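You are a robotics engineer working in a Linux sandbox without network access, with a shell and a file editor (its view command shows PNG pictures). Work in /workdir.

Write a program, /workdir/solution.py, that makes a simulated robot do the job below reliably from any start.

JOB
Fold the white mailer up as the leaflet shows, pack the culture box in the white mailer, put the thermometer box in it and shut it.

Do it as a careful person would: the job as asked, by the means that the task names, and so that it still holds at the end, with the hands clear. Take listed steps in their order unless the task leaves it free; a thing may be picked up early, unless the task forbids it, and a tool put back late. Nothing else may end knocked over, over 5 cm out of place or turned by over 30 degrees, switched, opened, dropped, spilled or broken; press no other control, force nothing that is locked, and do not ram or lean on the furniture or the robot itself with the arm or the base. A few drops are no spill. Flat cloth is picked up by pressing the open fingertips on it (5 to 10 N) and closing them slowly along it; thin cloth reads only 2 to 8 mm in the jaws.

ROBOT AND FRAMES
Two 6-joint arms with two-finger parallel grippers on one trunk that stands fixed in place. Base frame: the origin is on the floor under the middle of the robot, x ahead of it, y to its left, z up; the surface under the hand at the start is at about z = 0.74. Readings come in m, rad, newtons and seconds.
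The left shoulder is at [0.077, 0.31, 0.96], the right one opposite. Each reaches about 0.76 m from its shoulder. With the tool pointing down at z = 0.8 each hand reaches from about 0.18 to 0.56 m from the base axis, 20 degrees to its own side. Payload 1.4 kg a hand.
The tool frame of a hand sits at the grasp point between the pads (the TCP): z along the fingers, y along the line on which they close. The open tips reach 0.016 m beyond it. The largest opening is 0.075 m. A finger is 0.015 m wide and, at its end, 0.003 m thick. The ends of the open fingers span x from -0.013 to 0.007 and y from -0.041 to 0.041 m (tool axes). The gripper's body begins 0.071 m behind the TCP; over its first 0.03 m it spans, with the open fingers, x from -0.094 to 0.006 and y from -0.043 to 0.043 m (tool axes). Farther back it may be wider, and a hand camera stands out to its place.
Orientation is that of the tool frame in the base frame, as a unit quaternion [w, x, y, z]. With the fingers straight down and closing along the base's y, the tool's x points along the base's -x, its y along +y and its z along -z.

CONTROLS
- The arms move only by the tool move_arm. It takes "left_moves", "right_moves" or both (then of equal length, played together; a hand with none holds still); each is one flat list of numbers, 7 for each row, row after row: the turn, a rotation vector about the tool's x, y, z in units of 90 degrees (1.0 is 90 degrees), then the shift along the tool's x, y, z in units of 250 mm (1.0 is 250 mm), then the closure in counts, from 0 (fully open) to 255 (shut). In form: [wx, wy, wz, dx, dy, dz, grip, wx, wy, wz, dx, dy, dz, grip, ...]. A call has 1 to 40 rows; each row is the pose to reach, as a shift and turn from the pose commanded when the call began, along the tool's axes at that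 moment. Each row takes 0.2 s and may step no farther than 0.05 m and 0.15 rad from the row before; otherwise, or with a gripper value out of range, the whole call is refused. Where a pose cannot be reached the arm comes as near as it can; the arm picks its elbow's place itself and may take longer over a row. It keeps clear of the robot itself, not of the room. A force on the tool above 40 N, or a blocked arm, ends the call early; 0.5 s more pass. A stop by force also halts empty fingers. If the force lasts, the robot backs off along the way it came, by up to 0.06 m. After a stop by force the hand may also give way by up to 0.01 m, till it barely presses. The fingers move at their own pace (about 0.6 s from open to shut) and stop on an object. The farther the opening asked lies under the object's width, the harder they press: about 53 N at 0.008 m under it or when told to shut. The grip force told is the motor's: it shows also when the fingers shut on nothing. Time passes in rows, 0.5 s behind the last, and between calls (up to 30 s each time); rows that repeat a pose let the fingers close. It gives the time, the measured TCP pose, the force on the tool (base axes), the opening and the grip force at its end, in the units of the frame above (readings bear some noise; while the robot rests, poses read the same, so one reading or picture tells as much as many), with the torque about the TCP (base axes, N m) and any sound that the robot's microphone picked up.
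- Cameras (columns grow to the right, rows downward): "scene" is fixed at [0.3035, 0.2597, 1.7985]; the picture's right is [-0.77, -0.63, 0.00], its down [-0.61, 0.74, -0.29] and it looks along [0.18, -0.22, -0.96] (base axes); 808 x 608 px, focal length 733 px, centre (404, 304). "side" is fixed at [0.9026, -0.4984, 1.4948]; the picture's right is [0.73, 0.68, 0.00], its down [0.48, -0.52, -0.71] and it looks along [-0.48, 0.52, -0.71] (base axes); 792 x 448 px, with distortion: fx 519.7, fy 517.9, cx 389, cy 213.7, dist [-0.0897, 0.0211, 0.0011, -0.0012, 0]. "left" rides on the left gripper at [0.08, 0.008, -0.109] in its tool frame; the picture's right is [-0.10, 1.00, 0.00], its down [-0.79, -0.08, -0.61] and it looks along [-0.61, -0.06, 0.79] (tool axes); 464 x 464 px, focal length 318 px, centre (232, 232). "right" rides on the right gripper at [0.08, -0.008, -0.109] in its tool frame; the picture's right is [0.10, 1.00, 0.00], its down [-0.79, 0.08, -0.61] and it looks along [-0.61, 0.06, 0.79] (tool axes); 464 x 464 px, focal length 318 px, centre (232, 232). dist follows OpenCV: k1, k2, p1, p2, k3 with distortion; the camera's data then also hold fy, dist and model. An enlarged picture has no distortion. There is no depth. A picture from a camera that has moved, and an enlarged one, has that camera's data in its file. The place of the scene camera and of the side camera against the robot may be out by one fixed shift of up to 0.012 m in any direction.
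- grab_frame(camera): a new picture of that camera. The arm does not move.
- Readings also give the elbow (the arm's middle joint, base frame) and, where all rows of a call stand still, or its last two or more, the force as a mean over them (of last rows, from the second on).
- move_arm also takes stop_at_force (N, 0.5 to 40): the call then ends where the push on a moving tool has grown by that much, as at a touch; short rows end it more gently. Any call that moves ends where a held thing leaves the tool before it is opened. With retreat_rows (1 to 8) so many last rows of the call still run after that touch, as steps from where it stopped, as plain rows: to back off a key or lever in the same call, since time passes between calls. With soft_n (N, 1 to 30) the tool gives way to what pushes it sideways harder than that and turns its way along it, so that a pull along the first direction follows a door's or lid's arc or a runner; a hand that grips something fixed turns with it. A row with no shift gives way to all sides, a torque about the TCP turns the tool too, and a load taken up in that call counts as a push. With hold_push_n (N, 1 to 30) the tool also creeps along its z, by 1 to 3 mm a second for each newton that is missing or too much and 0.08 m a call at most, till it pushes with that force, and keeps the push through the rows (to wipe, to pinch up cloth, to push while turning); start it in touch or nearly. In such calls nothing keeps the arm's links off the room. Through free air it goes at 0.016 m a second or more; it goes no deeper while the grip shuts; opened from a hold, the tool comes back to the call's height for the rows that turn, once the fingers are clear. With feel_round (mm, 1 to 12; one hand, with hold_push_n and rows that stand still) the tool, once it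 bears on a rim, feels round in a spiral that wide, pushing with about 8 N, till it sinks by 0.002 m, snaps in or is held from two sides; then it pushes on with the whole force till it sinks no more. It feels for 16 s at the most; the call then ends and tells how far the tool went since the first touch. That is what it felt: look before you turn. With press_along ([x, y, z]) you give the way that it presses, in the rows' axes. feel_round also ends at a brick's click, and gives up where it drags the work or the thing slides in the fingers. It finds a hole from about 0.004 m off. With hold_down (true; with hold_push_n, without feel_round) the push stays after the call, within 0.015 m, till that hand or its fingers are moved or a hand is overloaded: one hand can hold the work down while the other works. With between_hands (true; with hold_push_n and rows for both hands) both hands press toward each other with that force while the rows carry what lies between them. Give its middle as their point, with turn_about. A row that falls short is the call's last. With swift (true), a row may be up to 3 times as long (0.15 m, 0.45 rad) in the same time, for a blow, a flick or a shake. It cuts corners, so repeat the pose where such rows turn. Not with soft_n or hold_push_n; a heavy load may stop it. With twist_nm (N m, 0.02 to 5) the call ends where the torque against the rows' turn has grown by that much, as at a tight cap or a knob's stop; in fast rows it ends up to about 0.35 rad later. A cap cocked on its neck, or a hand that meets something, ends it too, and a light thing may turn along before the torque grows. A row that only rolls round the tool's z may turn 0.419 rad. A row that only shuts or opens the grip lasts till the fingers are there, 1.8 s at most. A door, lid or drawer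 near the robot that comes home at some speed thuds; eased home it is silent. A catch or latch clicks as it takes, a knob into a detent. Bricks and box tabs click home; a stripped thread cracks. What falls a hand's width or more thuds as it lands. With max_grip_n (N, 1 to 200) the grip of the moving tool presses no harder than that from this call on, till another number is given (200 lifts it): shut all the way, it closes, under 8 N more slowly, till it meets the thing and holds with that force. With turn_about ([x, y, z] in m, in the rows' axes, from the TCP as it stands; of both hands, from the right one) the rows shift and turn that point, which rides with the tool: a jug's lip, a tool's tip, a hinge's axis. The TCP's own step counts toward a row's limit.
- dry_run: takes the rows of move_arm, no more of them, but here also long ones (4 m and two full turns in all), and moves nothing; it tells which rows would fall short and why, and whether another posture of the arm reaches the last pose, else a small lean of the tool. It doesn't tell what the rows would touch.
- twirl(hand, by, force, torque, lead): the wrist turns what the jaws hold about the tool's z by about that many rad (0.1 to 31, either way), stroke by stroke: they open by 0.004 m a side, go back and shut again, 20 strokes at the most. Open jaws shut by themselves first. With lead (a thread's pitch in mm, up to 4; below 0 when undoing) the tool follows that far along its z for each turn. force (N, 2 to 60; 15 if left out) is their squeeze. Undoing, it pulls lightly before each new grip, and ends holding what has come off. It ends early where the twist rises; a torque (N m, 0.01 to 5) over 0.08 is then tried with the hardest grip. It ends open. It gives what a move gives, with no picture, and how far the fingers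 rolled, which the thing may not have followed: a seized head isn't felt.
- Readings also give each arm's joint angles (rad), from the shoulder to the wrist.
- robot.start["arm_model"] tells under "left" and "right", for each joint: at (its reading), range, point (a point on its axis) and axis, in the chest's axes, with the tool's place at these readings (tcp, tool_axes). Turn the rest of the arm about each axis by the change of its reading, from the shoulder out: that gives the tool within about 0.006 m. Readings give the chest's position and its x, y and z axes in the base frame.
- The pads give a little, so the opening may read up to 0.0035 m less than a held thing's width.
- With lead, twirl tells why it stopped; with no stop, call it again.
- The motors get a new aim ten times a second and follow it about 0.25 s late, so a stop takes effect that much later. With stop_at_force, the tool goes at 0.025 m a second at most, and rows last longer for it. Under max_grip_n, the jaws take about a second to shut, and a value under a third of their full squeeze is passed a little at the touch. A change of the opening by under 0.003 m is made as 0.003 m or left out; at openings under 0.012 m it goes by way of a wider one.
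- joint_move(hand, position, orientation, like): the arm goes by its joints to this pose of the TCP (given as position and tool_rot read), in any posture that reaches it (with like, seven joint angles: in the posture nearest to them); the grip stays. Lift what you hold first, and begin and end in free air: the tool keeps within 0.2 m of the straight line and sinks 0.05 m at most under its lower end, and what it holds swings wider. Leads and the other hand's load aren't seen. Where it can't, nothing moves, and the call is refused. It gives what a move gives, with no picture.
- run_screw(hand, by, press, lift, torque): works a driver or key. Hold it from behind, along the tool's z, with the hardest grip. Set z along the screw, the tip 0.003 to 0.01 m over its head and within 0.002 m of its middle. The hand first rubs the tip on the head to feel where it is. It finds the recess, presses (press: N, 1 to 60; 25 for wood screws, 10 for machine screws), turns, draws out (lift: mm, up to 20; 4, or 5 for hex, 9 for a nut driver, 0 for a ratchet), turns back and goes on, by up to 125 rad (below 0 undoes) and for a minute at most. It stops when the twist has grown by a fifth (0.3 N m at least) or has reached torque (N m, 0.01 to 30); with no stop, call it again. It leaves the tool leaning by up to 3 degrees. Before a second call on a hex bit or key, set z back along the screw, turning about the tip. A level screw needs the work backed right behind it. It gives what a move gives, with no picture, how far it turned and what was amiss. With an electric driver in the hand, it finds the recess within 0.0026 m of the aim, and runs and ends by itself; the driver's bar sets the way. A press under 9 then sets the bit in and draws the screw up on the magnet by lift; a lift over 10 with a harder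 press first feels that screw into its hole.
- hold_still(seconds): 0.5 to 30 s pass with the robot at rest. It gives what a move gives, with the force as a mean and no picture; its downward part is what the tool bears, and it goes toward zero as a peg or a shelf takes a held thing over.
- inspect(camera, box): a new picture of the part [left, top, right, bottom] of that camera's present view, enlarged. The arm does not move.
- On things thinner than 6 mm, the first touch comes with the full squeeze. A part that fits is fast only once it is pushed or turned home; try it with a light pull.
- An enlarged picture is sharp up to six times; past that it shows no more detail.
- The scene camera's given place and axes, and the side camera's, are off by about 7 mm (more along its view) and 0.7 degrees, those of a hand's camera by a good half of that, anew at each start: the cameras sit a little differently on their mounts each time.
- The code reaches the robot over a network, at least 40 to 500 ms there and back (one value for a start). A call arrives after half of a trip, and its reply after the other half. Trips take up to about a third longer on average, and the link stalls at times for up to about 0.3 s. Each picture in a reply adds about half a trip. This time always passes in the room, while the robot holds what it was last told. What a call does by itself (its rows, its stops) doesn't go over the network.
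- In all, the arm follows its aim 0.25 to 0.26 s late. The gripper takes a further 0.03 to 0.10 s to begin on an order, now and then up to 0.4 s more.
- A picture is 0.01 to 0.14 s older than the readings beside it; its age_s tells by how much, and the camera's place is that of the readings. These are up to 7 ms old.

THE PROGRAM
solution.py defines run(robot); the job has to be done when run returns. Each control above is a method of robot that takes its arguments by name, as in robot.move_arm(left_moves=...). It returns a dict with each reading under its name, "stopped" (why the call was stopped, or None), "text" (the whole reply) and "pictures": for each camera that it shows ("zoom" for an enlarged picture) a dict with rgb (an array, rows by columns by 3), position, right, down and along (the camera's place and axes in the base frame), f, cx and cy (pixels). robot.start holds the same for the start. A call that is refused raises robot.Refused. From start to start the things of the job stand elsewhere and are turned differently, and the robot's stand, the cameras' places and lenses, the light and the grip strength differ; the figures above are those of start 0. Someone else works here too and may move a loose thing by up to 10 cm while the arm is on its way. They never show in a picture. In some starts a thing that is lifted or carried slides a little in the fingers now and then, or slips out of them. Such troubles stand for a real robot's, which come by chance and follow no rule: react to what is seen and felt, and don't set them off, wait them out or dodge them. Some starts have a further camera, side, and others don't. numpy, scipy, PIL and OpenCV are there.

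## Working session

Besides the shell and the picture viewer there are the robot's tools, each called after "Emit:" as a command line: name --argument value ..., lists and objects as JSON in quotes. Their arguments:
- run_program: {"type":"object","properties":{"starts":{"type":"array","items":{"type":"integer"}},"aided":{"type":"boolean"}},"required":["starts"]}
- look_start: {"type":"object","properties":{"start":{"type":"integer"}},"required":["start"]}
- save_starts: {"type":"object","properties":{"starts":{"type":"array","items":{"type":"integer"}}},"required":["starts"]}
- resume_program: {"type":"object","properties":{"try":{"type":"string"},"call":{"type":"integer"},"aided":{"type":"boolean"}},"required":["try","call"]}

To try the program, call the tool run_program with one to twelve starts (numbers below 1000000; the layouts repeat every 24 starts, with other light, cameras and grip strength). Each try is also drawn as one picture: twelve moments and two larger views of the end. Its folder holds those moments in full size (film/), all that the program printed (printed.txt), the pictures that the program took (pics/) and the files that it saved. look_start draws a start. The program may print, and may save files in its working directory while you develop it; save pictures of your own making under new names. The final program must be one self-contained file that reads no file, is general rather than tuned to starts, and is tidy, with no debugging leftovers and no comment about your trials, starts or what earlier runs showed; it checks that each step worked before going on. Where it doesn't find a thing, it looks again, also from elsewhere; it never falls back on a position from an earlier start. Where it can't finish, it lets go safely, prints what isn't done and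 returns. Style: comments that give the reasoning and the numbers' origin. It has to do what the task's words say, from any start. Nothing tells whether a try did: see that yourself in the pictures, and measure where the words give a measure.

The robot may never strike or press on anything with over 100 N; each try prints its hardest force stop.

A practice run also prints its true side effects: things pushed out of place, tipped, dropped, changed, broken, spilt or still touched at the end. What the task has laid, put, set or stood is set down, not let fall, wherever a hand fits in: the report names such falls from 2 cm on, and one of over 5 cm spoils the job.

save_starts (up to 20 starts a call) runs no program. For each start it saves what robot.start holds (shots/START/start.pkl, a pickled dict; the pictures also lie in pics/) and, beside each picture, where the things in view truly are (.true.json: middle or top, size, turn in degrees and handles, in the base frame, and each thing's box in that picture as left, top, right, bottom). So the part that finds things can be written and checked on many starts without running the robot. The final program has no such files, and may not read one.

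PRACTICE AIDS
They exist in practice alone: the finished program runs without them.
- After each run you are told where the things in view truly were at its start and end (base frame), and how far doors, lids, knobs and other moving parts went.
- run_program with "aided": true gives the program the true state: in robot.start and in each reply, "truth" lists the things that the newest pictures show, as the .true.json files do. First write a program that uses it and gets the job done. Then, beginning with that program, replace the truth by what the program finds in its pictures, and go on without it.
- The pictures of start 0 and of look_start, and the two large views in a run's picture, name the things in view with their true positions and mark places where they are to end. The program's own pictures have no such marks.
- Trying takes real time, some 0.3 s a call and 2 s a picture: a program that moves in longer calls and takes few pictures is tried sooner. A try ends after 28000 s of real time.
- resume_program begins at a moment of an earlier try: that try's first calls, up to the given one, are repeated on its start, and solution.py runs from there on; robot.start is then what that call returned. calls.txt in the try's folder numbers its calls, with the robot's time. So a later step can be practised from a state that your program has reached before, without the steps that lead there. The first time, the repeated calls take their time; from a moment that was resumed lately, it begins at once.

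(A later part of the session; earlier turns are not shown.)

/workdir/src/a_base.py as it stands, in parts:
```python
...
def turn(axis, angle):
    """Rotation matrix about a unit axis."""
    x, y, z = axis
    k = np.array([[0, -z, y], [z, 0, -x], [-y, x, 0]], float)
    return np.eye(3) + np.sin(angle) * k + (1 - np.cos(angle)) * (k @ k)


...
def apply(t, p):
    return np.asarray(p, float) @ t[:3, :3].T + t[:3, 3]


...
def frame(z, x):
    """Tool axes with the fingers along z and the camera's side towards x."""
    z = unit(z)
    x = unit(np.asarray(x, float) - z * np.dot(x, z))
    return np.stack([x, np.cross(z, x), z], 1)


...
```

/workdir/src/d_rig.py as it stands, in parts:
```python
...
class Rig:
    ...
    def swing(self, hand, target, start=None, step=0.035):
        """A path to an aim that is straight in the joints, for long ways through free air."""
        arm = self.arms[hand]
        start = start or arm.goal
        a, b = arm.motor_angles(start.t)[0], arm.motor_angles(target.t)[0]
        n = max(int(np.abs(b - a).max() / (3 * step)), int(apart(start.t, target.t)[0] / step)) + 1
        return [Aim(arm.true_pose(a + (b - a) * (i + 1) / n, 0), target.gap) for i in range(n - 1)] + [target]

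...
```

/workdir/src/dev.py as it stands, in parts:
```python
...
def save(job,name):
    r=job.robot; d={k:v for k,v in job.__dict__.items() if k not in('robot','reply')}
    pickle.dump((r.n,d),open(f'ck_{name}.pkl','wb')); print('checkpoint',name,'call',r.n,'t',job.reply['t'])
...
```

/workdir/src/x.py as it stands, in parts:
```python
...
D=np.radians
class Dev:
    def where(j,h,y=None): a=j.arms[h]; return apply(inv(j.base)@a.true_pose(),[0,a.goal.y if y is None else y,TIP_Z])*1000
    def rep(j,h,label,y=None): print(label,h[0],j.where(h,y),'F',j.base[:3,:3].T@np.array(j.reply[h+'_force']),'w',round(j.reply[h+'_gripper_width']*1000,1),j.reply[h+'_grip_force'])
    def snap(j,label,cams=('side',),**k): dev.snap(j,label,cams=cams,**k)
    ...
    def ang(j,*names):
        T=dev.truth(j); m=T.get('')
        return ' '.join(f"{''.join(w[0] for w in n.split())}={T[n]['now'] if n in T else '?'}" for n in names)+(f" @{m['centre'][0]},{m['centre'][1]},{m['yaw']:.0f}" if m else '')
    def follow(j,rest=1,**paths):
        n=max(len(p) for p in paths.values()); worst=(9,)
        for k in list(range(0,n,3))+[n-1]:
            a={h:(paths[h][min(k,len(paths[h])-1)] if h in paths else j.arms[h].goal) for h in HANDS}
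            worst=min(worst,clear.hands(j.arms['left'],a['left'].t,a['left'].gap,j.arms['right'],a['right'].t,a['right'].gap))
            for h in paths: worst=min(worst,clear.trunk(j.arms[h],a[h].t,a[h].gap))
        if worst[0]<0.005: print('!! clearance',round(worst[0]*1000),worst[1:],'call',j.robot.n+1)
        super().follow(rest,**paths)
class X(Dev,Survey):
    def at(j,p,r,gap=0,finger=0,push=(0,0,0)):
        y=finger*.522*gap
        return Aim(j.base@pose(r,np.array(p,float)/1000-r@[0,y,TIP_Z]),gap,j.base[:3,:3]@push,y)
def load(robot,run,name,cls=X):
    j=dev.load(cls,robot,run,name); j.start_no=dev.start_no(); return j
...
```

```bash
cd /workdir; cat src/c_see.py src/e_survey.py
```

```text
from b_model import *


# ---------------------------------------------------------------- pictures
class Picture:
    """One picture with its pinhole camera; pose has the axes right, down, along."""

    def __init__(self, data):
        self.rgb = np.ascontiguousarray(data["rgb"])
        self.f, self.centre = data["f"], np.array([data["cx"], data["cy"]]) - 0.5
        if data.get("dist") is not None:
            had = np.array([[self.f, 0, self.centre[0]], [0, data.get("fy", self.f), self.centre[1]], [0, 0, 1]])
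            wanted = had.copy()
            wanted[1, 1] = self.f
            self.rgb = cv2.undistort(self.rgb, had, np.asarray(data["dist"], float), None, wanted)
        u, _, vt = np.linalg.svd(np.stack([data["right"], data["down"], data["along"]], 1))
        self.told = pose(u @ vt, data["position"])
        self.pose = self.told
        self.hidden = np.zeros(self.rgb.shape[:2], np.uint8)
        # The wood is brown and the board white: the blue channel parts them best.
        self.blue = cv2.GaussianBlur(self.rgb[..., 2].astype(np.float32), (0, 0), 0.7)

    def project(self, pts, at=None):
        p = apply(inv(self.pose if at is None else at), pts)
        return self.centre + self.f * p[..., :2] / np.maximum(p[..., 2:], 0.01)

    def on_plane(self, uv, z):
        uv = np.asarray(uv, float)
        rays = np.concatenate([(uv - self.centre) / self.f, np.ones(uv.shape[:-1] + (1,))], -1) @ self.pose[:3, :3].T
        return self.pose[:3, 3] + rays * (z - self.pose[2, 3]) / np.minimum(rays[..., 2:], -1e-3)

    def hide(self, parts, margin):
        """Mark the pixels that these convex pieces cover, and a margin in pixels round them."""
        for part in parts:
            depth = apply(inv(self.pose), part)[:, 2]
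            if depth.max() > 0.02:
                hull = cv2.convexHull(np.clip(self.project(part), -9999, 9999).astype(np.int32))
                cv2.fillConvexPoly(self.hidden, hull, 1)
                cv2.polylines(self.hidden, [hull], True, 1, 2 * margin + 1)

    def usable(self, uv):
        h, w = self.hidden.shape
        x, y = np.round(uv[..., 0]).astype(int), np.round(uv[..., 1]).astype(int)
        within = (x > 1) & (y > 1) & (x < w - 2) & (y < h - 2)
        return within & (self.hidden[np.clip(y, 0, h - 1), np.clip(x, 0, w - 1)] == 0)


def sample(image, uv):
    uv = uv.astype(np.float32)
    return cv2.remap(image, uv[..., 0], uv[..., 1], cv2.INTER_LINEAR, borderMode=cv2.BORDER_REPLICATE)


def picture_normals(pic, pts, normals, tangents):
    """Pixels of rim points, and the rim's outward normals in the picture."""
    uv = pic.project(pts)
    t = pic.project(pts + 1e-3 * tangents) - uv
    n = np.stack([t[:, 1], -t[:, 0]], 1) / np.maximum(np.linalg.norm(t, axis=1), 1e-9)[:, None]
    flip = np.sum(n * (pic.project(pts + 1e-3 * normals) - uv), 1) < 0
    n[flip] *= -1
    return uv, n


def seek_rim(pic, uv, n, reach):
    """Along each normal, the nearest strong step from white board to something darker."""
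    steps = np.arange(-reach - 2, reach + 2.01, 0.5 if reach < 8 else 1.0)
    k = 2 if reach < 8 else 1
    line = uv[:, None] + steps[None, :, None] * n[:, None]
    v = sample(pic.blue, line)
    drop = (v[:, :-2 * k] - v[:, 2 * k:]) * pic.usable(line)[:, k:-k]
    strength = drop / (v[:, :-2 * k] + 25)
    score = np.minimum(strength, 0.25) * (1 - 0.5 * (steps[k:-k] / (reach + 2)) ** 2)
    score[:, 1:-1] *= (drop[:, 1:-1] >= drop[:, :-2]) & (drop[:, 1:-1] >= drop[:, 2:])
    i = np.argmax(score[:, 1:-1], 1) + 1
    rows = np.arange(len(uv))
    a, b, c = drop[rows, i - 1], drop[rows, i], drop[rows, i + 1]
    fine = np.clip(0.5 * (a - c) / np.minimum(a - 2 * b + c, -1e-6), -0.5, 0.5)
    offset = steps[k:-k][i] + fine * (steps[1] - steps[0])
    return uv + offset[:, None] * n, (score[rows, i] > 0.06) & pic.usable(uv)


def solve(residuals, x, prior, scale, rounds=4):
    """Gauss-Newton with Cauchy weights; prior(x) gives further residuals in sigmas.

    Returns the solution and the information matrix of the data alone.
    """
    x = np.array(x, float)
    for _ in range(rounds):
        r, p = residuals(x), prior(x)
        nudged = [x + 1e-5 * e for e in np.eye(len(x))]
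        j = np.stack([residuals(y) - r for y in nudged], 1) / 1e-5
        jp = np.stack([prior(y) - p for y in nudged], 1) / 1e-5
        w = 1 / (1 + (r / scale) ** 2) / scale ** 2
        information = j.T @ (w[:, None] * j)
        x -= np.linalg.solve(information + jp.T @ jp, j.T @ (w * r) + jp.T @ p)
    return x, information


RIM, RIM_OUT = blank_outline(0.004)
# How far a hand camera may sit off its told place (rad, m): the task's figures.
MOUNT_SIGMA = np.array([0.005] * 3 + [0.003, 0.003, 0.005])


def place_camera(pic, base, reaches=(40, 40, 25, 15, 8, 4, 3, 3)):
    """Move a picture's camera till the flat blank at base fits what it shows.

    Returns the information matrix of the camera's pose (a twist in its own frame)
    and the share of the rim in view that was found within a pixel.
    """
    pts, out = apply(base, RIM), RIM_OUT @ base[:3, :3].T
    start = pic.pose
    x = np.zeros(6)
    sigma = np.array([0.06] * 3 + [0.015] * 3)
    for reach in reaches:
        uv, n = picture_normals(pic, pts, out, np.cross(EZ, out))
        seen, ok = seek_rim(pic, uv, n, reach)
        if ok.sum() < 20:
            return np.zeros((6, 6)), 0.0
        x, information = solve(lambda v: np.sum((pic.project(pts[ok], start @ twist(v)) - seen[ok]) * n[ok], 1),
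                               x, lambda v: v / sigma, max(0.6, reach / 5), 3)
        pic.pose = start @ twist(x)
    miss = np.abs(np.sum((pic.project(pts) - seen) * n, 1))
    return information, np.sum(ok & (miss < 1)) / max(1, pic.usable(uv).sum())


def finger_rim(opening):
    """Points, outward normals and tangents of the fingers' outline as their own camera sees it.

    The shape (mm) was fitted to hand-camera pictures at several openings. The fingers
    travel 4.4 % farther than the opening reads, as their pads overlap when shut.
    """
    half = 522 * opening
    back, thick = [-10, -5, 0, 6, 12, 20, 30, 40], [2.9, 3.8, 4.7, 5.7, 7.0, 10.4, 14.6, 18.8]
    rim = []
    for s in (1, -1):
        for b in np.arange(-10, 38, 2.0):
            t, t1 = np.interp([b, b + 1], back, thick)
            rim.append([(6.5, s * (half + t), -b), (0, s, 0), (0, s * (t1 - t), -1)])
        if opening > 0.03:
            rim += [[(-6 - k, s * (half - 1.26 + 0.071 * k), 16 - k), (0, -s, 0), (-1, 0, -1)] for k in range(3, 45, 3)]
        rim += [[(6.5, s * (half + (1.2 if opening > 0.03 else 0.3)), 16.6), (1, 0, 1), (0, 1, 0)]] * 3
    rim = np.array(rim, float)
    return rim[:, 0] / 1000, rim[:, 1], rim[:, 2]


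def fit_mount(shots, mount):
    """The camera's true place on its hand, from the fingers' outline in (picture, opening) pairs."""
    x = np.zeros(6)
    views = []
    for pic, opening in shots:
        view = copy.copy(pic)
        view.hidden = np.zeros_like(pic.hidden)
        view.blue = cv2.GaussianBlur(pic.rgb[..., 0].astype(np.float32), (0, 0), 0.7)
        views.append((view, finger_rim(opening)))
    for reach in (24, 24, 14, 8, 4, 3, 3):
        found = []
        for view, (pts, normals, tangents) in views:
            view.pose = mount @ twist(x)
            uv, n = picture_normals(view, pts, normals, tangents)
            seen, ok = seek_rim(view, uv, -n, reach)
            found.append((view, pts[ok], seen[ok], n[ok]))
        x, information = solve(
            lambda v: np.concatenate([np.sum((w.project(p, mount @ twist(v)) - s) * n, 1) for w, p, s, n in found]),
            x, lambda v: v / MOUNT_SIGMA, max(0.5, reach / 5), 3)
    return x, information / len(shots)


def find_blank(pic):
    """Rough pose of the flat blank: its outline is matched to the white patches of a top view."""
    cell = 0.005
    xs, ys = np.arange(-0.1, 1.1, cell), np.arange(-0.7, 0.7, cell)
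    grid = np.stack(list(np.meshgrid(xs, ys)) + [np.full((len(ys), len(xs)), TABLE)], -1)
    uv = pic.project(grid)
    known = pic.usable(uv)
    blue = sample(cv2.blur(pic.blue, (3, 3)), uv)
    level = cv2.threshold(blue[known].astype(np.uint8), 0, 255, cv2.THRESH_OTSU)[0]
    white = np.where(known, np.where(blue > level, 1, -1), 0).astype(np.float32)
    half = 68
    best = (-np.inf,)
    for yaw in np.radians(np.arange(0, 360, 3)):
        shape = np.zeros((2 * half + 1, 2 * half + 1), np.uint8)
        for panel in PANELS.values():
            corners = (panel[3] @ turn(EZ, yaw)[:2, :2].T / cell + half) * 16
            cv2.fillPoly(shape, [np.round(corners).astype(np.int32)], 1, shift=4)
        inner_band = shape - cv2.erode(shape, np.ones((7, 7), np.uint8))
        outer_band = cv2.dilate(shape, np.ones((7, 7), np.uint8)) - shape
        template = (0.2 * shape + inner_band - outer_band.astype(float)).astype(np.float32)
        match = cv2.matchTemplate(white, template / np.abs(template).sum(), cv2.TM_CCORR)
        _, score, _, (i, j) = cv2.minMaxLoc(match)
        if score > best[0]:
            best = (score, pose(turn(EZ, yaw), [xs[i + half], ys[j + half], TABLE]))
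    return best[1], best[0]


def slid(base, v):
    """A pose on the table, turned by v[0] and shifted by v[1:3] in its own axes."""
    return base @ pose(turn(EZ, v[0]), [v[1], v[2], 0])


def place_blank(pic, base, reaches=(20, 12, 6, 3, 3)):
    """Slide the flat blank till it fits the picture; also gives the share of its rim that was found."""
    for reach in reaches:
        out = RIM_OUT @ base[:3, :3].T
        uv, n = picture_normals(pic, apply(base, RIM), out, np.cross(EZ, out))
        seen, ok = seek_rim(pic, uv, n, reach)

        def misses(v):
            return np.sum((pic.project(apply(slid(base, v), RIM[ok])) - seen[ok]) * n[ok], 1)

        x, _ = solve(misses, np.zeros(3), lambda v: v / 0.1, max(0.6, reach / 5), 3)
        share = np.sum(np.abs(misses(x)) < 2) / max(1, pic.usable(uv).sum())
        base = slid(base, x)
    return base, share
from d_rig import *


def aimed(hand, point, pitch=0.0, lean=0.0, roll=0.0):
    """Tool pose with the fingertips at point: straight down and facing away from the
    shoulder, then pitched outwards, leant sideways and rolled (degrees, mirrored for the right)."""
    s = SIDE[hand]
    yaw = np.arctan2(point[1] - 0.3 * s, point[0] - 0.06)
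    a, b, c = np.radians([pitch, lean, roll])
    r = turn(EZ, yaw) @ turn(EY, -a) @ turn(EX, s * b) @ turn(EZ, s * c) @ R_DOWN
    return pose(r, np.asarray(point, float) - TIP_Z * r[:, 2])


def lowest(t, opening=0.075):
    return min(apply(t, p)[:, 2].min() for p in hand_parts(opening))


def parked(hand):
    return Aim(aimed(hand, [0.2, 0.55 * SIDE[hand], 0.95]), OPEN)


class Survey(Rig):
    """Finds the blank and uses it as the target on which arms and cameras are calibrated."""

    # (pitch, lean, roll) in degrees and height of the tips: spread over the postures of the job
    VIEWS = [(0, 0, 0, 0.22), (-10, 20, 60, 0.12), (25, 35, 100, 0.08), (45, 0, 50, 0.07), (10, -35, 20, 0.07),
             (35, -30, -40, 0.08), (0, -10, -100, 0.07), (30, 25, -80, 0.08), (-10, 30, -20, 0.06), (15, 0, 10, 0.05)]

    def __init__(self, robot):
        super().__init__(robot)
        self.scene = Picture(robot.start["pictures"]["scene"])
        self.base = None
        self.angles = {}

    def scene_picture(self, pts=None, margin=15):
        """A picture of the scene camera, enlarged round these points."""
        if pts is None:
            pic = Picture(self.robot.grab_frame(camera="scene")["pictures"]["scene"])
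        else:
            uv = self.scene.project(pts)
            h, w = self.scene.hidden.shape
            low = np.clip(uv.min(0) - margin, 0, [w - 40, h - 40])
            high = np.clip(uv.max(0) + margin, low + 40, [w, h])
            pic = Picture(self.robot.inspect(camera="scene", box=[int(v) for v in (*low, *high)])["pictures"]["zoom"])
        pic.pose = self.scene.pose
        for hand in HANDS:
            pic.hide(self.body(hand), int(0.006 * pic.f))
        return pic

    def park(self, *hands):
        self.follow(**{hand: self.swing(hand, parked(hand)) for hand in hands})

    def view_of_blank(self, hand, pitch, lean, roll, height):
        """The reachable pose of this posture whose picture would fix the camera best."""
        arm, best = self.arms[hand], (-np.inf, None)
        for x in np.arange(0.24, 0.5, 0.04):
            for y in np.arange(-0.15, 0.26, 0.05):
                t = aimed(hand, [x, y * SIDE[hand], TABLE + height], pitch, lean, roll)
                if arm.motor_angles(t)[1] < 0.12 or apply(t, hand_parts(0)[-1])[:, 0].min() < 0.16:
                    continue
                t[2, 3] += max(0.0, TABLE + 0.05 - lowest(t))
                p = apply(inv(t @ arm.mount) @ self.base, RIM)
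                uv = p[:, :2] / p[:, 2:]
                seen = (p[:, 2] > 0) & (np.abs(uv).max(1) < 0.68) & (uv[:, 1] < 0.6 * np.abs(uv[:, 0]) - 0.1)
                if seen.sum() > 30:
                    score = np.log(np.sum(1 / p[seen, 2] ** 2)) + np.linalg.slogdet(np.cov(uv[seen].T))[1]
                    best = max(best, (score, t), key=lambda c: c[0])
        return best[1]

    def measure_camera(self, pic):
        """Place a hand camera on the blank; a poor fit is begun again from other headings."""
        told = pic.pose
        seeds = sorted(((a, b) for a in range(-2, 3) for b in range(-2, 3)), key=lambda s: np.hypot(*s))
        for a, b in seeds:
            pic.pose = told @ twist([0.09 * a, 0.09 * b, 0, 0, 0, 0])
            information, share = place_camera(pic, self.base)
            if share > 0.85:
                return information
        return None

    def calibrate(self, hand):
        arm = self.arms[hand]
        told, views, shots = arm.mount, [], []
        for k, posture in enumerate(self.VIEWS):
            t = self.view_of_blank(hand, *posture)
            if t is None:
                continue
            path = self.swing(hand, Aim(t, OPEN * (1 - k % 2)))
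            self.follow(4, **{hand: [aim.shifted(EZ * max(0.0, TABLE + 0.05 - lowest(aim.t))) for aim in path]})
            self.learn_friction(hand)
            pic = self.hand_picture(hand)
            shots.append((pic, arm.opening))
            information = self.measure_camera(pic)
            if information is not None:
                views.append((arm.q, arm.heading, pic.pose, information))
                if len(views) in (1, 3):
                    arm.calibrate(told, fit_mount(shots, told), views)
                    arm.goal = Aim(arm.true_pose(), arm.goal.gap)
        fingers = fit_mount(shots, told)
        misfit = arm.calibrate(told, fingers, views)
        arm.goal = Aim(arm.true_pose(), arm.goal.gap)
        print(hand, len(views), 'views', round(misfit, 2), arm.friction*1000,arm.droop*1000)
        self.park(hand)
        return views

    def survey(self):
        for hand in HANDS:
            self.take_over(hand)
        self.park(*HANDS)
        pic = self.scene_picture()
        self.base = place_blank(pic, find_blank(pic)[0])[0]
        pic = self.scene_picture(apply(self.base, RIM))
        self.base, share = place_blank(pic, self.base)
        place_camera(pic, self.base, (4, 3, 3))
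        self.scene.pose = pic.pose
        for hand in HANDS:
            self.calibrate(hand)
```

```bash
cd /workdir; cat src/dev.py src/x.py src/clear.py sn.py mont.py; ls runs/022_start12 runs/022_start12/*| head -80; cat runs/022_start12/printed.txt
```

```text
"""Development harness: counts calls, checkpoints, truth logging, labelled snapshots."""
import pickle, os, glob, re, numpy as np, cv2
np.set_printoptions(precision=1,suppress=True,linewidth=200)
class Proxy:
    def __init__(s,robot,n=0): s._r=robot; s.n=n; s.start=robot.start; s.Refused=robot.Refused; s.last=robot.start; s.npic=0
    def __getattr__(s,k):
        f=getattr(s._r,k)
        def call(**a):
            s.n+=1; r=f(**a); s.last=r
            if r.get('stopped'): print('call',s.n,'STOPPED',r['stopped'])
            extra=[l for l in r['text'].split('\n') if not re.match(r'(t:|stops so far|stopped in|(left|right) joints allow|(left|right)_[a-z_ ]+:|chest|taken|[\d.]+ times)',l)]
            if extra: print('call',s.n,'TEXT',extra)
            return r
        return call
def save(job,name):
    r=job.robot; d={k:v for k,v in job.__dict__.items() if k not in('robot','reply')}
    pickle.dump((r.n,d),open(f'ck_{name}.pkl','wb')); print('checkpoint',name,'call',r.n,'t',job.reply['t'])
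def load(cls,robot,run,name):
    n,d=pickle.load(open(glob.glob(f'/workdir/runs/{run}*/ck_{name}.pkl')[0],'rb'))
    job=cls.__new__(cls); job.__dict__.update(d); job.robot=Proxy(robot,n); job.reply=robot.start
    return job
def truth(job):
    return {t['name'].replace('white mailer','').strip():t for t in job.robot.last.get('truth',[]) or []}
def angles(job,label=''):
    T=truth(job); m=T.get('')
    print(label,'|',(m['centre'],m['yaw'],m['tilt']) if m else None,' '.join(f"{''.join(w[0] for w in n.split())+('k' if n=='tuck flap' else '')}={t['now']:.0f}" for n,t in sorted(T.items()) if 'now' in t and abs(t['now'])>0.6))
def snap(job,label,centre=None,r=0.2,cams=('side',)):
    from c_see import Picture, apply, box_corners
    c=job.base[:3,3]+[0,0,0.04] if centre is None else np.array(centre)
    for cam in cams:
        if cam in('left','right'): im=job.robot.grab_frame(camera=cam)['pictures'][cam]['rgb']
        else:
            if cam=='side': d=pickle.load(open(f"/workdir/shots/{job.start_no}/start.pkl",'rb'))['pictures']['side']; p=Picture(d)
            else: p=job.scene
            u=p.project(c); k=r*p.f/np.linalg.norm(p.pose[:3,3]-c); h,w=p.hidden.shape
            b=[max(0,u[0]-k),max(0,u[1]-k*h/w),min(w,u[0]+k),min(h,u[1]+k*h/w)]
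            im=job.robot.inspect(camera=cam,box=[int(v) for v in b])['pictures']['zoom']['rgb']
        im=im[...,::-1].copy(); cv2.putText(im,label,(8,30),0,1,(0,255,255),2)
        job.robot.npic+=1; cv2.imwrite(f'snap_{job.robot.npic:03d}.jpg',im)
    angles(job,label)
def start_no(): return int(re.search(r'start(\d+)',os.getcwd()).group(1))
"""experiment helpers (M frame in mm)"""
from e_survey import *
import dev, clear
D=np.radians
class Dev:
    def where(j,h,y=None): a=j.arms[h]; return apply(inv(j.base)@a.true_pose(),[0,a.goal.y if y is None else y,TIP_Z])*1000
    def rep(j,h,label,y=None): print(label,h[0],j.where(h,y),'F',j.base[:3,:3].T@np.array(j.reply[h+'_force']),'w',round(j.reply[h+'_gripper_width']*1000,1),j.reply[h+'_grip_force'])
    def snap(j,label,cams=('side',),**k): dev.snap(j,label,cams=cams,**k)
    def refind(j):
        pic=j.scene_picture(apply(j.base,RIM),40); j.base,s=place_blank(pic,j.base,(40,30,20,12,6,3,3)); print('base',j.base[:2,3]*1000,np.degrees(np.arctan2(j.base[1,0],j.base[0,0])).round(1),round(s,2))
    def ang(j,*names):
        T=dev.truth(j); m=T.get('')
        return ' '.join(f"{''.join(w[0] for w in n.split())}={T[n]['now'] if n in T else '?'}" for n in names)+(f" @{m['centre'][0]},{m['centre'][1]},{m['yaw']:.0f}" if m else '')
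    def follow(j,rest=1,**paths):
        n=max(len(p) for p in paths.values()); worst=(9,)
        for k in list(range(0,n,3))+[n-1]:
            a={h:(paths[h][min(k,len(paths[h])-1)] if h in paths else j.arms[h].goal) for h in HANDS}
            worst=min(worst,clear.hands(j.arms['left'],a['left'].t,a['left'].gap,j.arms['right'],a['right'].t,a['right'].gap))
            for h in paths: worst=min(worst,clear.trunk(j.arms[h],a[h].t,a[h].gap))
        if worst[0]<0.005: print('!! clearance',round(worst[0]*1000),worst[1:],'call',j.robot.n+1)
        super().follow(rest,**paths)
class X(Dev,Survey):
    def at(j,p,r,gap=0,finger=0,push=(0,0,0)):
        y=finger*.522*gap
        return Aim(j.base@pose(r,np.array(p,float)/1000-r@[0,y,TIP_Z]),gap,j.base[:3,:3]@push,y)
def load(robot,run,name,cls=X):
    j=dev.load(cls,robot,run,name); j.start_no=dev.start_no(); return j
def offline(run,name,cls=X):
    import pickle,glob
    n,d=pickle.load(open(glob.glob(f'/workdir/runs/{run}*/ck_{name}.pkl')[0],'rb')); j=cls.__new__(cls); j.__dict__.update(d); return j
"""dev: clearances between hands, arms, mailer panels, table (metres)"""
from d_rig import *
from scipy.spatial import ConvexHull
import functools
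def _edges(p,step):
    h=ConvexHull(p); pts=[p]
    es={tuple(sorted((a,b))) for s in h.simplices for a,b in ((s[0],s[1]),(s[1],s[2]),(s[0],s[2]))}
    for a,b in es:
        n=int(np.linalg.norm(p[a]-p[b])/step)
        if n: pts.append(p[a]+(p[b]-p[a])*(np.arange(1,n+1)/(n+1))[:,None])
    return np.concatenate(pts),np.unique(h.equations.round(6),axis=0)
@functools.lru_cache(None)
def shape(mm):
    parts=hand_parts(mm/1000*1.044); out=[_edges(p,0.003 if i in(0,4) else 0.006 if i<8 else 0.012) for i,p in enumerate(parts)]
    pts=np.concatenate([o[0] for o in out]); idx=np.concatenate([[i]*len(o[0]) for i,o in enumerate(out)])
    n=max(len(o[1]) for o in out); pl=np.array([np.concatenate([o[1]]+[o[1][:1]]*(n-len(o[1]))) for o in out])
    return pts,idx,pl
PN=['f+tip','f+1','f+2','f+3','f-tip','f-1','f-2','f-3','rail','cyl','j5','stalk','cam']
def to_hand(pts,t,opening):
    pl=shape(round(opening*1000))[2]; q=apply(inv(t),pts)
    d=(q@pl.reshape(-1,4)[:,:3].T+pl.reshape(-1,4)[:,3]).reshape(len(q),*pl.shape[:2]).max(2)
    return d  # points x parts
from scipy.optimize import nnls
LB={'fore':(2,(.10,.325),(-.04,.04),(1.25,1.318)),'j4':(3,(.29,.365),(-.04,.04),(1.245,1.318)),'j5':(3,(.35,.413),(-.035,.035),(1.175,1.252)),'grip':(4,(.295,.355),(-.03,.03),(1.13,1.245))}
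def pieces(arm,t,opening):
    h=arm.hand; q=arm.motor_angles(t)[0]+arm.errors[:6]; points,axes=LINES[h]; T=arm.foot(arm.errors); F=[]
    for i in range(5): T=T@about(points[i],axes[i],q[i]-Q_REF[i]); F.append(T@pose(None,[0,.3*SIDE[h],0]))
    d={n:apply(F[v[0]],box_corners(*v[1:])) for n,v in LB.items()}
    d.update({n:apply(t,p) for n,p in zip(PN,hand_parts(opening*1.044)) if n!='j5'}); return d
def cdist(P,Q):
    M=(P[:,None]-Q[None]).reshape(-1,3); w,_=nnls(np.vstack([M.T,np.full(len(M),10.)]),[0,0,0,10.]); return np.linalg.norm(M.T@w)
def between(pa,pb,cap=0.06):
    na,nb=list(pa),list(pb); A,B=np.array([pa[n] for n in na]),np.array([pb[n] for n in nb])
    ca,cb=A.mean(1),B.mean(1); u=cb[None]-ca[:,None]; u/=np.linalg.norm(u,axis=2,keepdims=True)
    low=np.einsum('jpk,ijk->ijp',B,u).min(2)-np.einsum('ipk,ijk->ijp',A,u).max(2)
    best=(cap,'','')
    for k in np.argsort(low,None):
        i,j=divmod(k,len(nb))
        if low[i,j]-0.008>=best[0] or best[0]<=1e-5: break
        d=cdist(A[i],B[j])-(0.008 if na[i] in LB or nb[j] in LB else 0)
        best=min(best,(d,na[i],nb[j]))
    return best
def hands(a,ta,oa,b,tb,ob): return between(pieces(a,ta,oa),pieces(b,tb,ob))
def trunk(arm,t,opening):
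    """clearance to the shoulder plate (x<0.135, z .82...90) and to the own upper arm"""
    P=pieces(arm,t,opening); P.pop('fore'); h=arm.hand
    q=arm.motor_angles(t)[0]; points,axes=LINES[h]; T=about(points[0],axes[0],q[0])@about(points[1],axes[1],q[1])@pose(None,[0,.3*SIDE[h],0])
    return between(P,{'plate':box_corners((-.2,.135),(-.45,.45),(.81,.905)),'upper':apply(T,box_corners((.045,.115),(-.04,.04),(.92,1.2)))})
def _hull(o):
    return ConvexHull(o).equations
HULL={n:_hull(p[3]) for n,p in PANELS.items()}
RIMS={n:np.c_[along_outline(p[3],0.003)[0],np.full(len(along_outline(p[3],0.003)[0]),0.0015)] if n[0]!='top' else np.array([[np.sign(n[1])*.1696,y,.0015] for y in np.linspace(-.058,.058,30)]) for n,p in PANELS.items()}
def mailer(t,opening,base,angles):
    """{panel:(distance,part)}"""
    pts,idx,_=shape(round(opening*1000)); w=apply(t,pts); out={}
    for n,P in panel_poses(base,angles).items():
        q=apply(inv(P),w); d2=(q[:,:2]@HULL[n][:,:2].T+HULL[n][:,2]).max(1); dz=np.abs(q[:,2]-0.0015)-0.0015
        d=np.where((d2>0)&(dz>0),np.hypot(d2,dz),np.maximum(d2,dz)); i=d.argmin()
        out[n]=(d[i],PN[idx[i]])
    return out
def nm(n): return n if isinstance(n,str) else n[0]+'+-'[n[1]<0]
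def near(t,opening,base,angles,lim=0.006):
    return ' '.join(f"{nm(n)}:{d*1000:.0f}({p})" for n,(d,p) in mailer(t,opening,base,angles).items() if d<lim)
import sys,glob,cv2,os
from mont import mont
run=sorted(glob.glob('/workdir/runs/*'))[-1] if len(sys.argv)<2 or sys.argv[1]=='-' else glob.glob(f'/workdir/runs/{sys.argv[1]}*')[0]
fs=sorted(glob.glob(run+'/snap_*.jpg'))
if len(sys.argv)>2 and sys.argv[2]!=':': fs=eval('fs['+sys.argv[2]+']') if ':' in sys.argv[2] else [fs[int(i)] for i in sys.argv[2].split(',')]
cols=int(sys.argv[3]) if len(sys.argv)>3 else (4 if len(fs)>9 else 3 if len(fs)>4 else 2)
if os.path.exists('/workdir/v/a.png'): os.remove('/workdir/v/a.png')
print(run,len(fs))
if fs: cv2.imwrite('/workdir/v/a.png',mont([cv2.imread(f) for f in fs],cols,1600//cols))
import cv2, numpy as np, json, os, sys
def mont(ims, cols, w):
    out=[]
    for im in ims:
        h=int(im.shape[0]*w/im.shape[1]); out.append(cv2.resize(im,(w,h),interpolation=cv2.INTER_AREA))
    H=max(i.shape[0] for i in out)
    out=[cv2.copyMakeBorder(i,0,H-i.shape[0],0,0,cv2.BORDER_CONSTANT) for i in out]
    while len(out)%cols: out.append(np.zeros_like(out[0]))
    return np.vstack([np.hstack(out[i:i+cols]) for i in range(0,len(out),cols)])
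runs/022_start12/calls.txt
runs/022_start12/ck_front.pkl
runs/022_start12/ck_survey.pkl
runs/022_start12/film.png
runs/022_start12/printed.txt
runs/022_start12/snap_001.jpg
runs/022_start12/snap_002.jpg
runs/022_start12/snap_003.jpg
runs/022_start12/snap_004.jpg
runs/022_start12/snap_005.jpg
runs/022_start12/snap_006.jpg
runs/022_start12/solution.py

runs/022_start12:
calls.txt
ck_front.pkl
ck_survey.pkl
film
film.png
pics
printed.txt
snap_001.jpg
snap_002.jpg
snap_003.jpg
snap_004.jpg
snap_005.jpg
snap_006.jpg
solution.py

runs/022_start12/film:
00_0s.png
01_6s.png
02_21s.png
03_37s.png
04_50s.png
05_67s.png
06_83s.png
07_96s.png
08_110s.png
09_123s.png
10_140s.png
11_147s.png

runs/022_start12/pics:
000_left.json
000_left.png
000_right.json
000_right.png
000_scene.json
000_scene.png
000_side.json
000_side.png
005_scene.json
005_scene.png
006_zoom.json
006_zoom.png
009_left.json
009_left.png
011_left.json
011_left.png
014_left.json
014_left.png
016_left.json
016_left.png
019_left.json
019_left.png
021_left.json
021_left.png
024_left.json
024_left.png
026_left.json
026_left.png
029_left.json
029_left.png
033_right.json
033_right.png
036_right.json
036_right.png
038_right.json
038_right.png
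left 9 views 0.48 [ 4.7 25.8 18.8 23.8 19.8 13.9] [2.4 0.6 4.  0.9 0.4 0. ]
right 10 views 0.65 [ 5.5 25.4 17.5 19.8 15.1 10.4] [ 1.6  1.2  2.7  0.9  0.1 -3.5]
checkpoint survey call 45 t 95.8
down r [ 49.8 -58.2   0.6] F [ 0.4 -1.1 28. ] w 74.9 0.0
down | ([0.395, 0.006, 0.742], -90.0, 0) 
gap 72 fw=0.0 @0.395,0.006,-90 r [ 47.6 -56.7   2.1] F [ 2.  -3.7 24.9] w 71.8 0.2
gap 68 fw=0.0 @0.395,0.006,-90 r [ 47.  -56.4   2.3] F [-0.  -3.1 24. ] w 67.9 0.0
gap 64 fw=0.2 @0.395,0.006,-90 r [ 47.5 -56.2   2.5] F [ 0.7 -2.9 24.3] w 67.1 13.0
phi 10 fw=14.4 @0.395,0.006,-90 r [ 46.1 -55.    2.9] F [ 0.5 -4.  23.9] w 66.7 10.3
phi 18 fw=23.2 @0.395,0.006,-90 r [ 45.9 -57.3   2.4] F [-0.2 -3.3 22. ] w 63.6 8.1
phi 28 fw=33.6 @0.395,0.006,-90 r [ 45.7 -56.5   1.7] F [ 0.2 -3.3 22.7] w 62.8 5.7
rolled | ([0.395, 0.006, 0.741], -90.0, 0) fw=34
back fw=11.1 @0.395,0.006,-90 r [ 47.4 -60.    1.9] F [-0.7 -0.2 20.4] w 74.9 0.0
gap 72 fw=11.1 @0.395,0.006,-90 r [ 46.8 -59.4   2.2] F [ 0.7 -4.1 25.8] w 71.4 0.0
gap 68 fw=11.1 @0.395,0.006,-90 r [ 46.4 -59.1   2.4] F [ 1.1 -2.3 25.7] w 68.3 0.0
gap 64 fw=11.1 @0.395,0.006,-90 r [ 47.  -59.1   2.4] F [ 0.5 -2.9 25.2] w 64.0 0.0
gap 61 fw=11.1 @0.395,0.006,-90 r [ 46.9 -59.4   2.1] F [ 0.8 -4.1 26.3] w 63.2 12.7
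phi 10 fw=21.8 @0.395,0.006,-90 r [ 47.  -58.6   2.4] F [-0.6 -3.3 23.5] w 62.8 10.4
phi 18 fw=30.0 @0.395,0.006,-90 r [ 46.1 -61.3   2.3] F [ 0.3 -4.  22.6] w 59.3 14.4
phi 28 fw=40.2 @0.395,0.006,-90 r [ 46.5 -60.2   1.8] F [ 0.5 -3.3 22.5] w 58.9 10.6
rolled | ([0.395, 0.006, 0.742], -90.0, 0) fw=40
back fw=11.7 @0.395,0.006,-90 r [ 55.9 -63.8   1.9] F [-0.5 -0.7 21.9] w 74.5 0.0
close fw=12.8 @0.393,0.006,-90 r [ 54.7 -66.3   3.3] F [ 1.3 -4.1 15.2] w 59.3 20.3
close fw=16.4 @0.396,0.006,-90 r [ 53.3 -73.4   6.5] F [ 0.2 -5.2 17.8] w 48.0 15.8
close fw=19.6 @0.398,0.006,-91 r [ 52.9 -79.6   9.1] F [-0.3 -7.4 19.5] w 41.0 31.2
close fw=27.2 @0.398,0.005,-91 r [ 52.9 -90.   17.4] F [ -0.4 -10.4  23.5] w 28.1 42.7
close fw=27.9 @0.4,0.004,-92 r [ 52.6 -94.2  18.6] F [ 0.1 -9.6 24.4] w 28.1 42.0
closed | ([0.4, 0.004, 0.742], -92.0, 0) fw=28
over fw=40.1 @0.414,0.002,-93 r [ 51.7 -78.5  27.6] F [ 0.8 -6.4 23.2] w 23.8 51.6
let go fw=6.0 @0.427,0.002,-91 r [ 54.3 -68.6   3. ] F [-1.  -0.4 12.2] w 29.3 0.1
end | ([0.432, 0.005, 0.742], -91.0, 0) fw=13 low=1 rfe=1
checkpoint front call 77 t 147.1
```

View /workdir/start0/pics/000_scene.png

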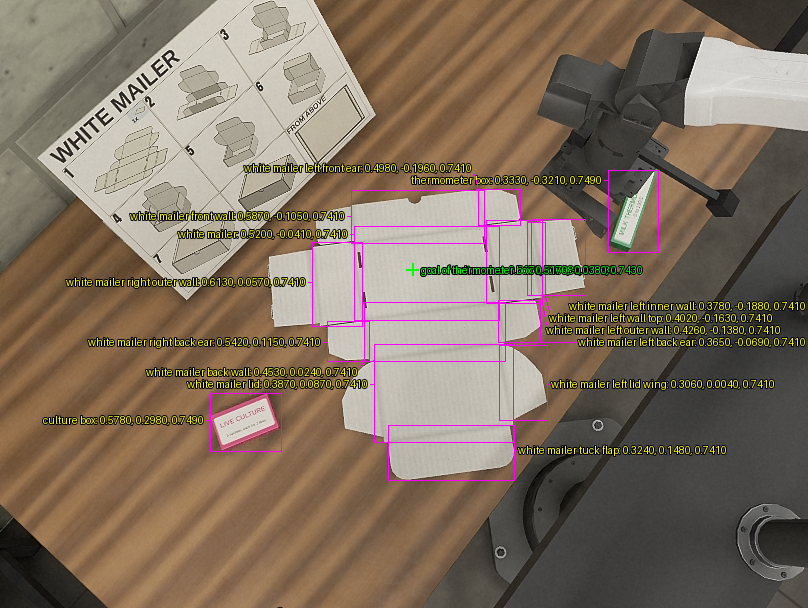

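```bash
cd /workdir; python3 sn.py 022 : 3
```

```text
/workdir/runs/022_start12 6
```

View /workdir/v/a.png

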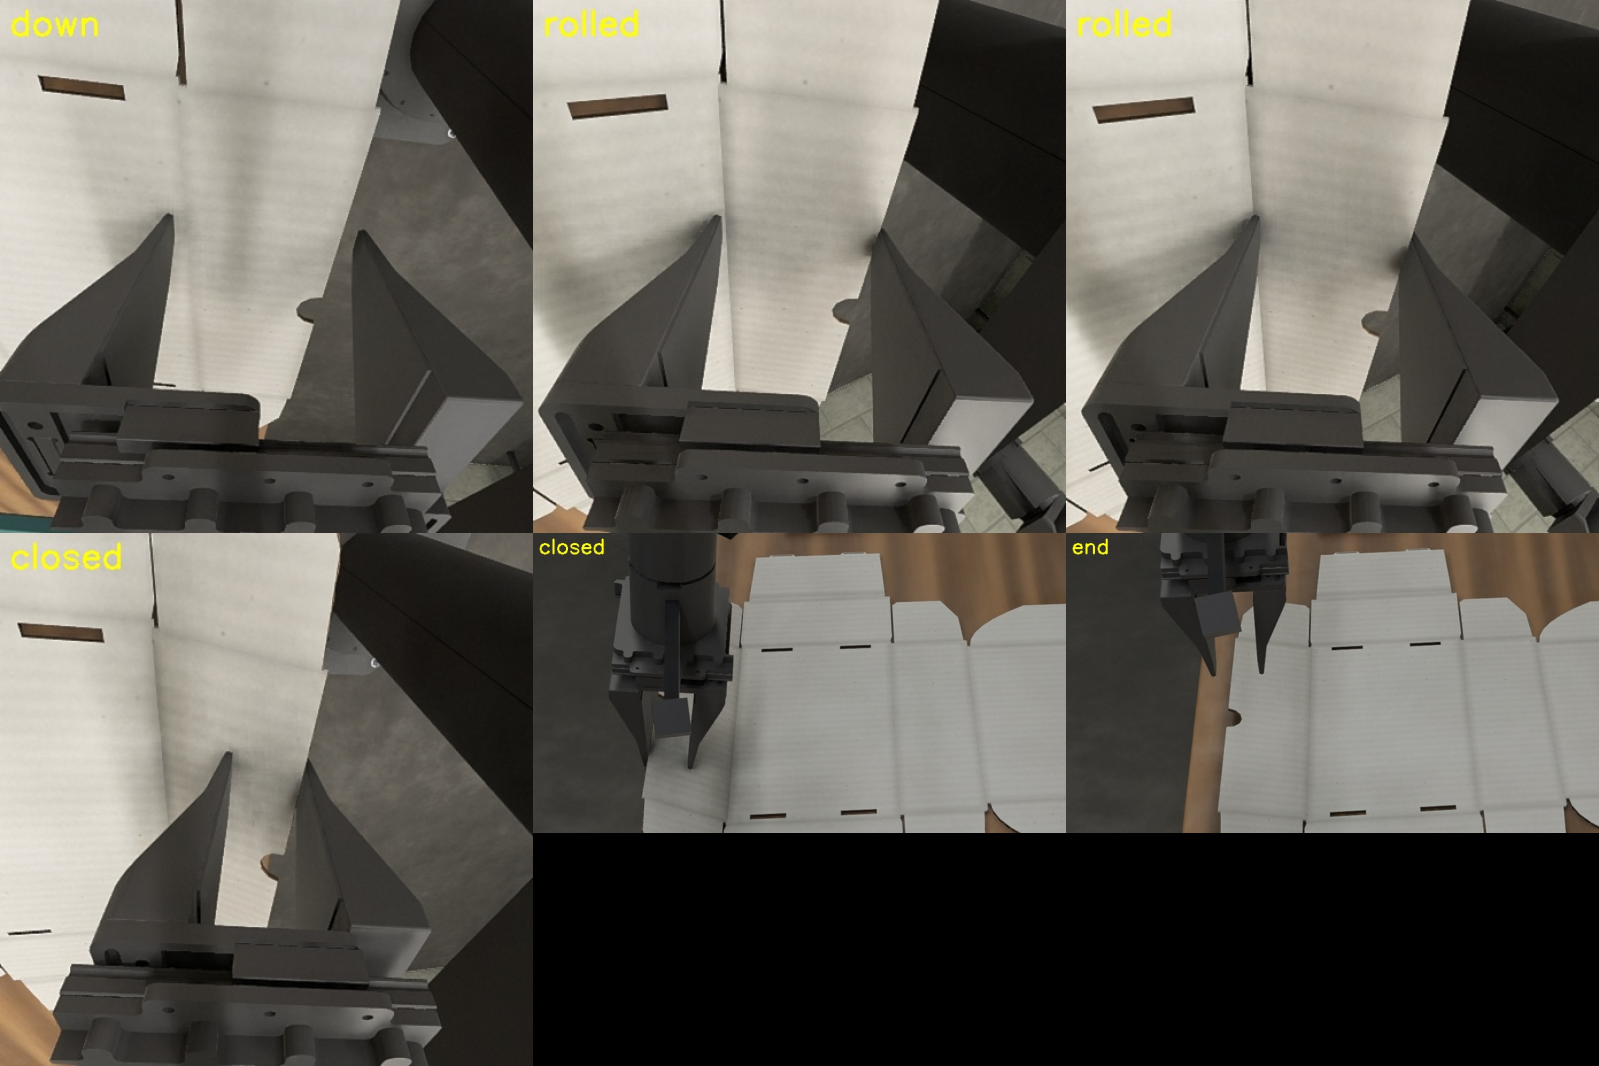

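```bash
cd /workdir; cat > solution.py <<'E'
import sys; sys.path.insert(0,'/workdir/src')
from x import *
def run(robot):
    j=load(robot,'022','survey')
    h='right'; W='right front ear'; y=-88
    def rr(phi): return turn(EY,-D(phi))@frame([0,0,-1],[0,-1,0])   # phi>0: top leans to -x
    f=-np.sign(rr(0)[0,1]); P=(0,0,-20); x=90
    j.follow(right=j.swing(h,j.at([x,y,60],rr(-3),OPEN,f)))
    j.go(h,j.at([x,y,12],rr(-3),OPEN,f)); j.go(h,j.at([x,y,3],rr(-3),OPEN,f),j.at([x,y,3],rr(-3),OPEN,f,P),step=.005); j.rep(h,'down')
    gap=OPEN
    while j.reply[h+'_grip_force']<5 and gap>.045:
        gap-=.0035; j.go(h,j.at([x,y,3],rr(-3),gap,f,P))
    j.rep(h,f'gap {gap*1000:.0f} '+j.ang(W),f*.522*j.arms[h].opening)
    for phi,g in [(10,gap),(18,gap-.003),(28,gap-.003),(40,gap-.006)]:
        j.go(h,j.at([x,y,3],rr(phi),g,f,P),step=.008); j.rep(h,f'phi {phi} '+j.ang(W),f*.522*j.arms[h].opening)
    j.snap('rolled',['right'])
    j.go(h,j.at([x,y,3],rr(40),OPEN,f,P)); j.rep(h,'open '+j.ang(W))
    j.go(h,j.at([x,y,3],rr(40),OPEN,f),j.at([x,y,70],rr(0),OPEN,f),j.at([185,y,60],rr(-45),0)); j.rep(h,'off '+j.ang(W))
    L='left'; rl=rr(35)
    j.follow(left=j.swing(L,j.at([-50,y,50],rl))); j.go(L,j.at([-50,y,4],rl),j.at([-50,y,4],rl,push=P),step=.006); j.rep(L,'hold')
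    j.go(h,j.at([175,y,7],rr(-45),0),j.at([150,y,5],rr(-45),0),step=.008); j.snap('under',['side'],centre=apply(j.base,[.1,-.088,.03]),r=.15)
    dev.save(j,'ear')
    def arc(th,F=0,r=46):
        u=np.array([np.cos(D(th)),0,np.sin(D(th))]); n=np.array([-u[2],0,u[0]])
        return j.at(np.array([100,y,1.5])+r*u-4.5*n,rr(np.interp(th,[30,90,150],[-45,-15,0])),0,0,F*n)
    now=10
    for top in (60,90,120,150,175):
        F=2.0
        j.go(h,*[arc(t,F*t/top) for t in np.arange(now+10,top+1,5.)],step=.012)
        for k in range(4):
            p=j.where(h); th=np.degrees(np.arctan2(p[2]-1.5,p[0]-100))%360+5.6
            if top-th<3: break
            F+=min(3,(top-th)*.8*.2); j.go(h,arc(top,F))
        j.snap(f'top {top}',['side'],centre=apply(j.base,[.1,-.088,.03]),r=.15); j.rep(h,f'F {F:.1f} '+j.ang(W))
        if top==90:
            j.robot.hold_still(seconds=1)
        now=max(10,top/3-15)
        j.go(h,*[arc(t) for t in np.arange(top-10,now,-10.)],arc(now),rest=2); j.rep(h,'  back '+j.ang(W))
E
```

```text
(no output)
```

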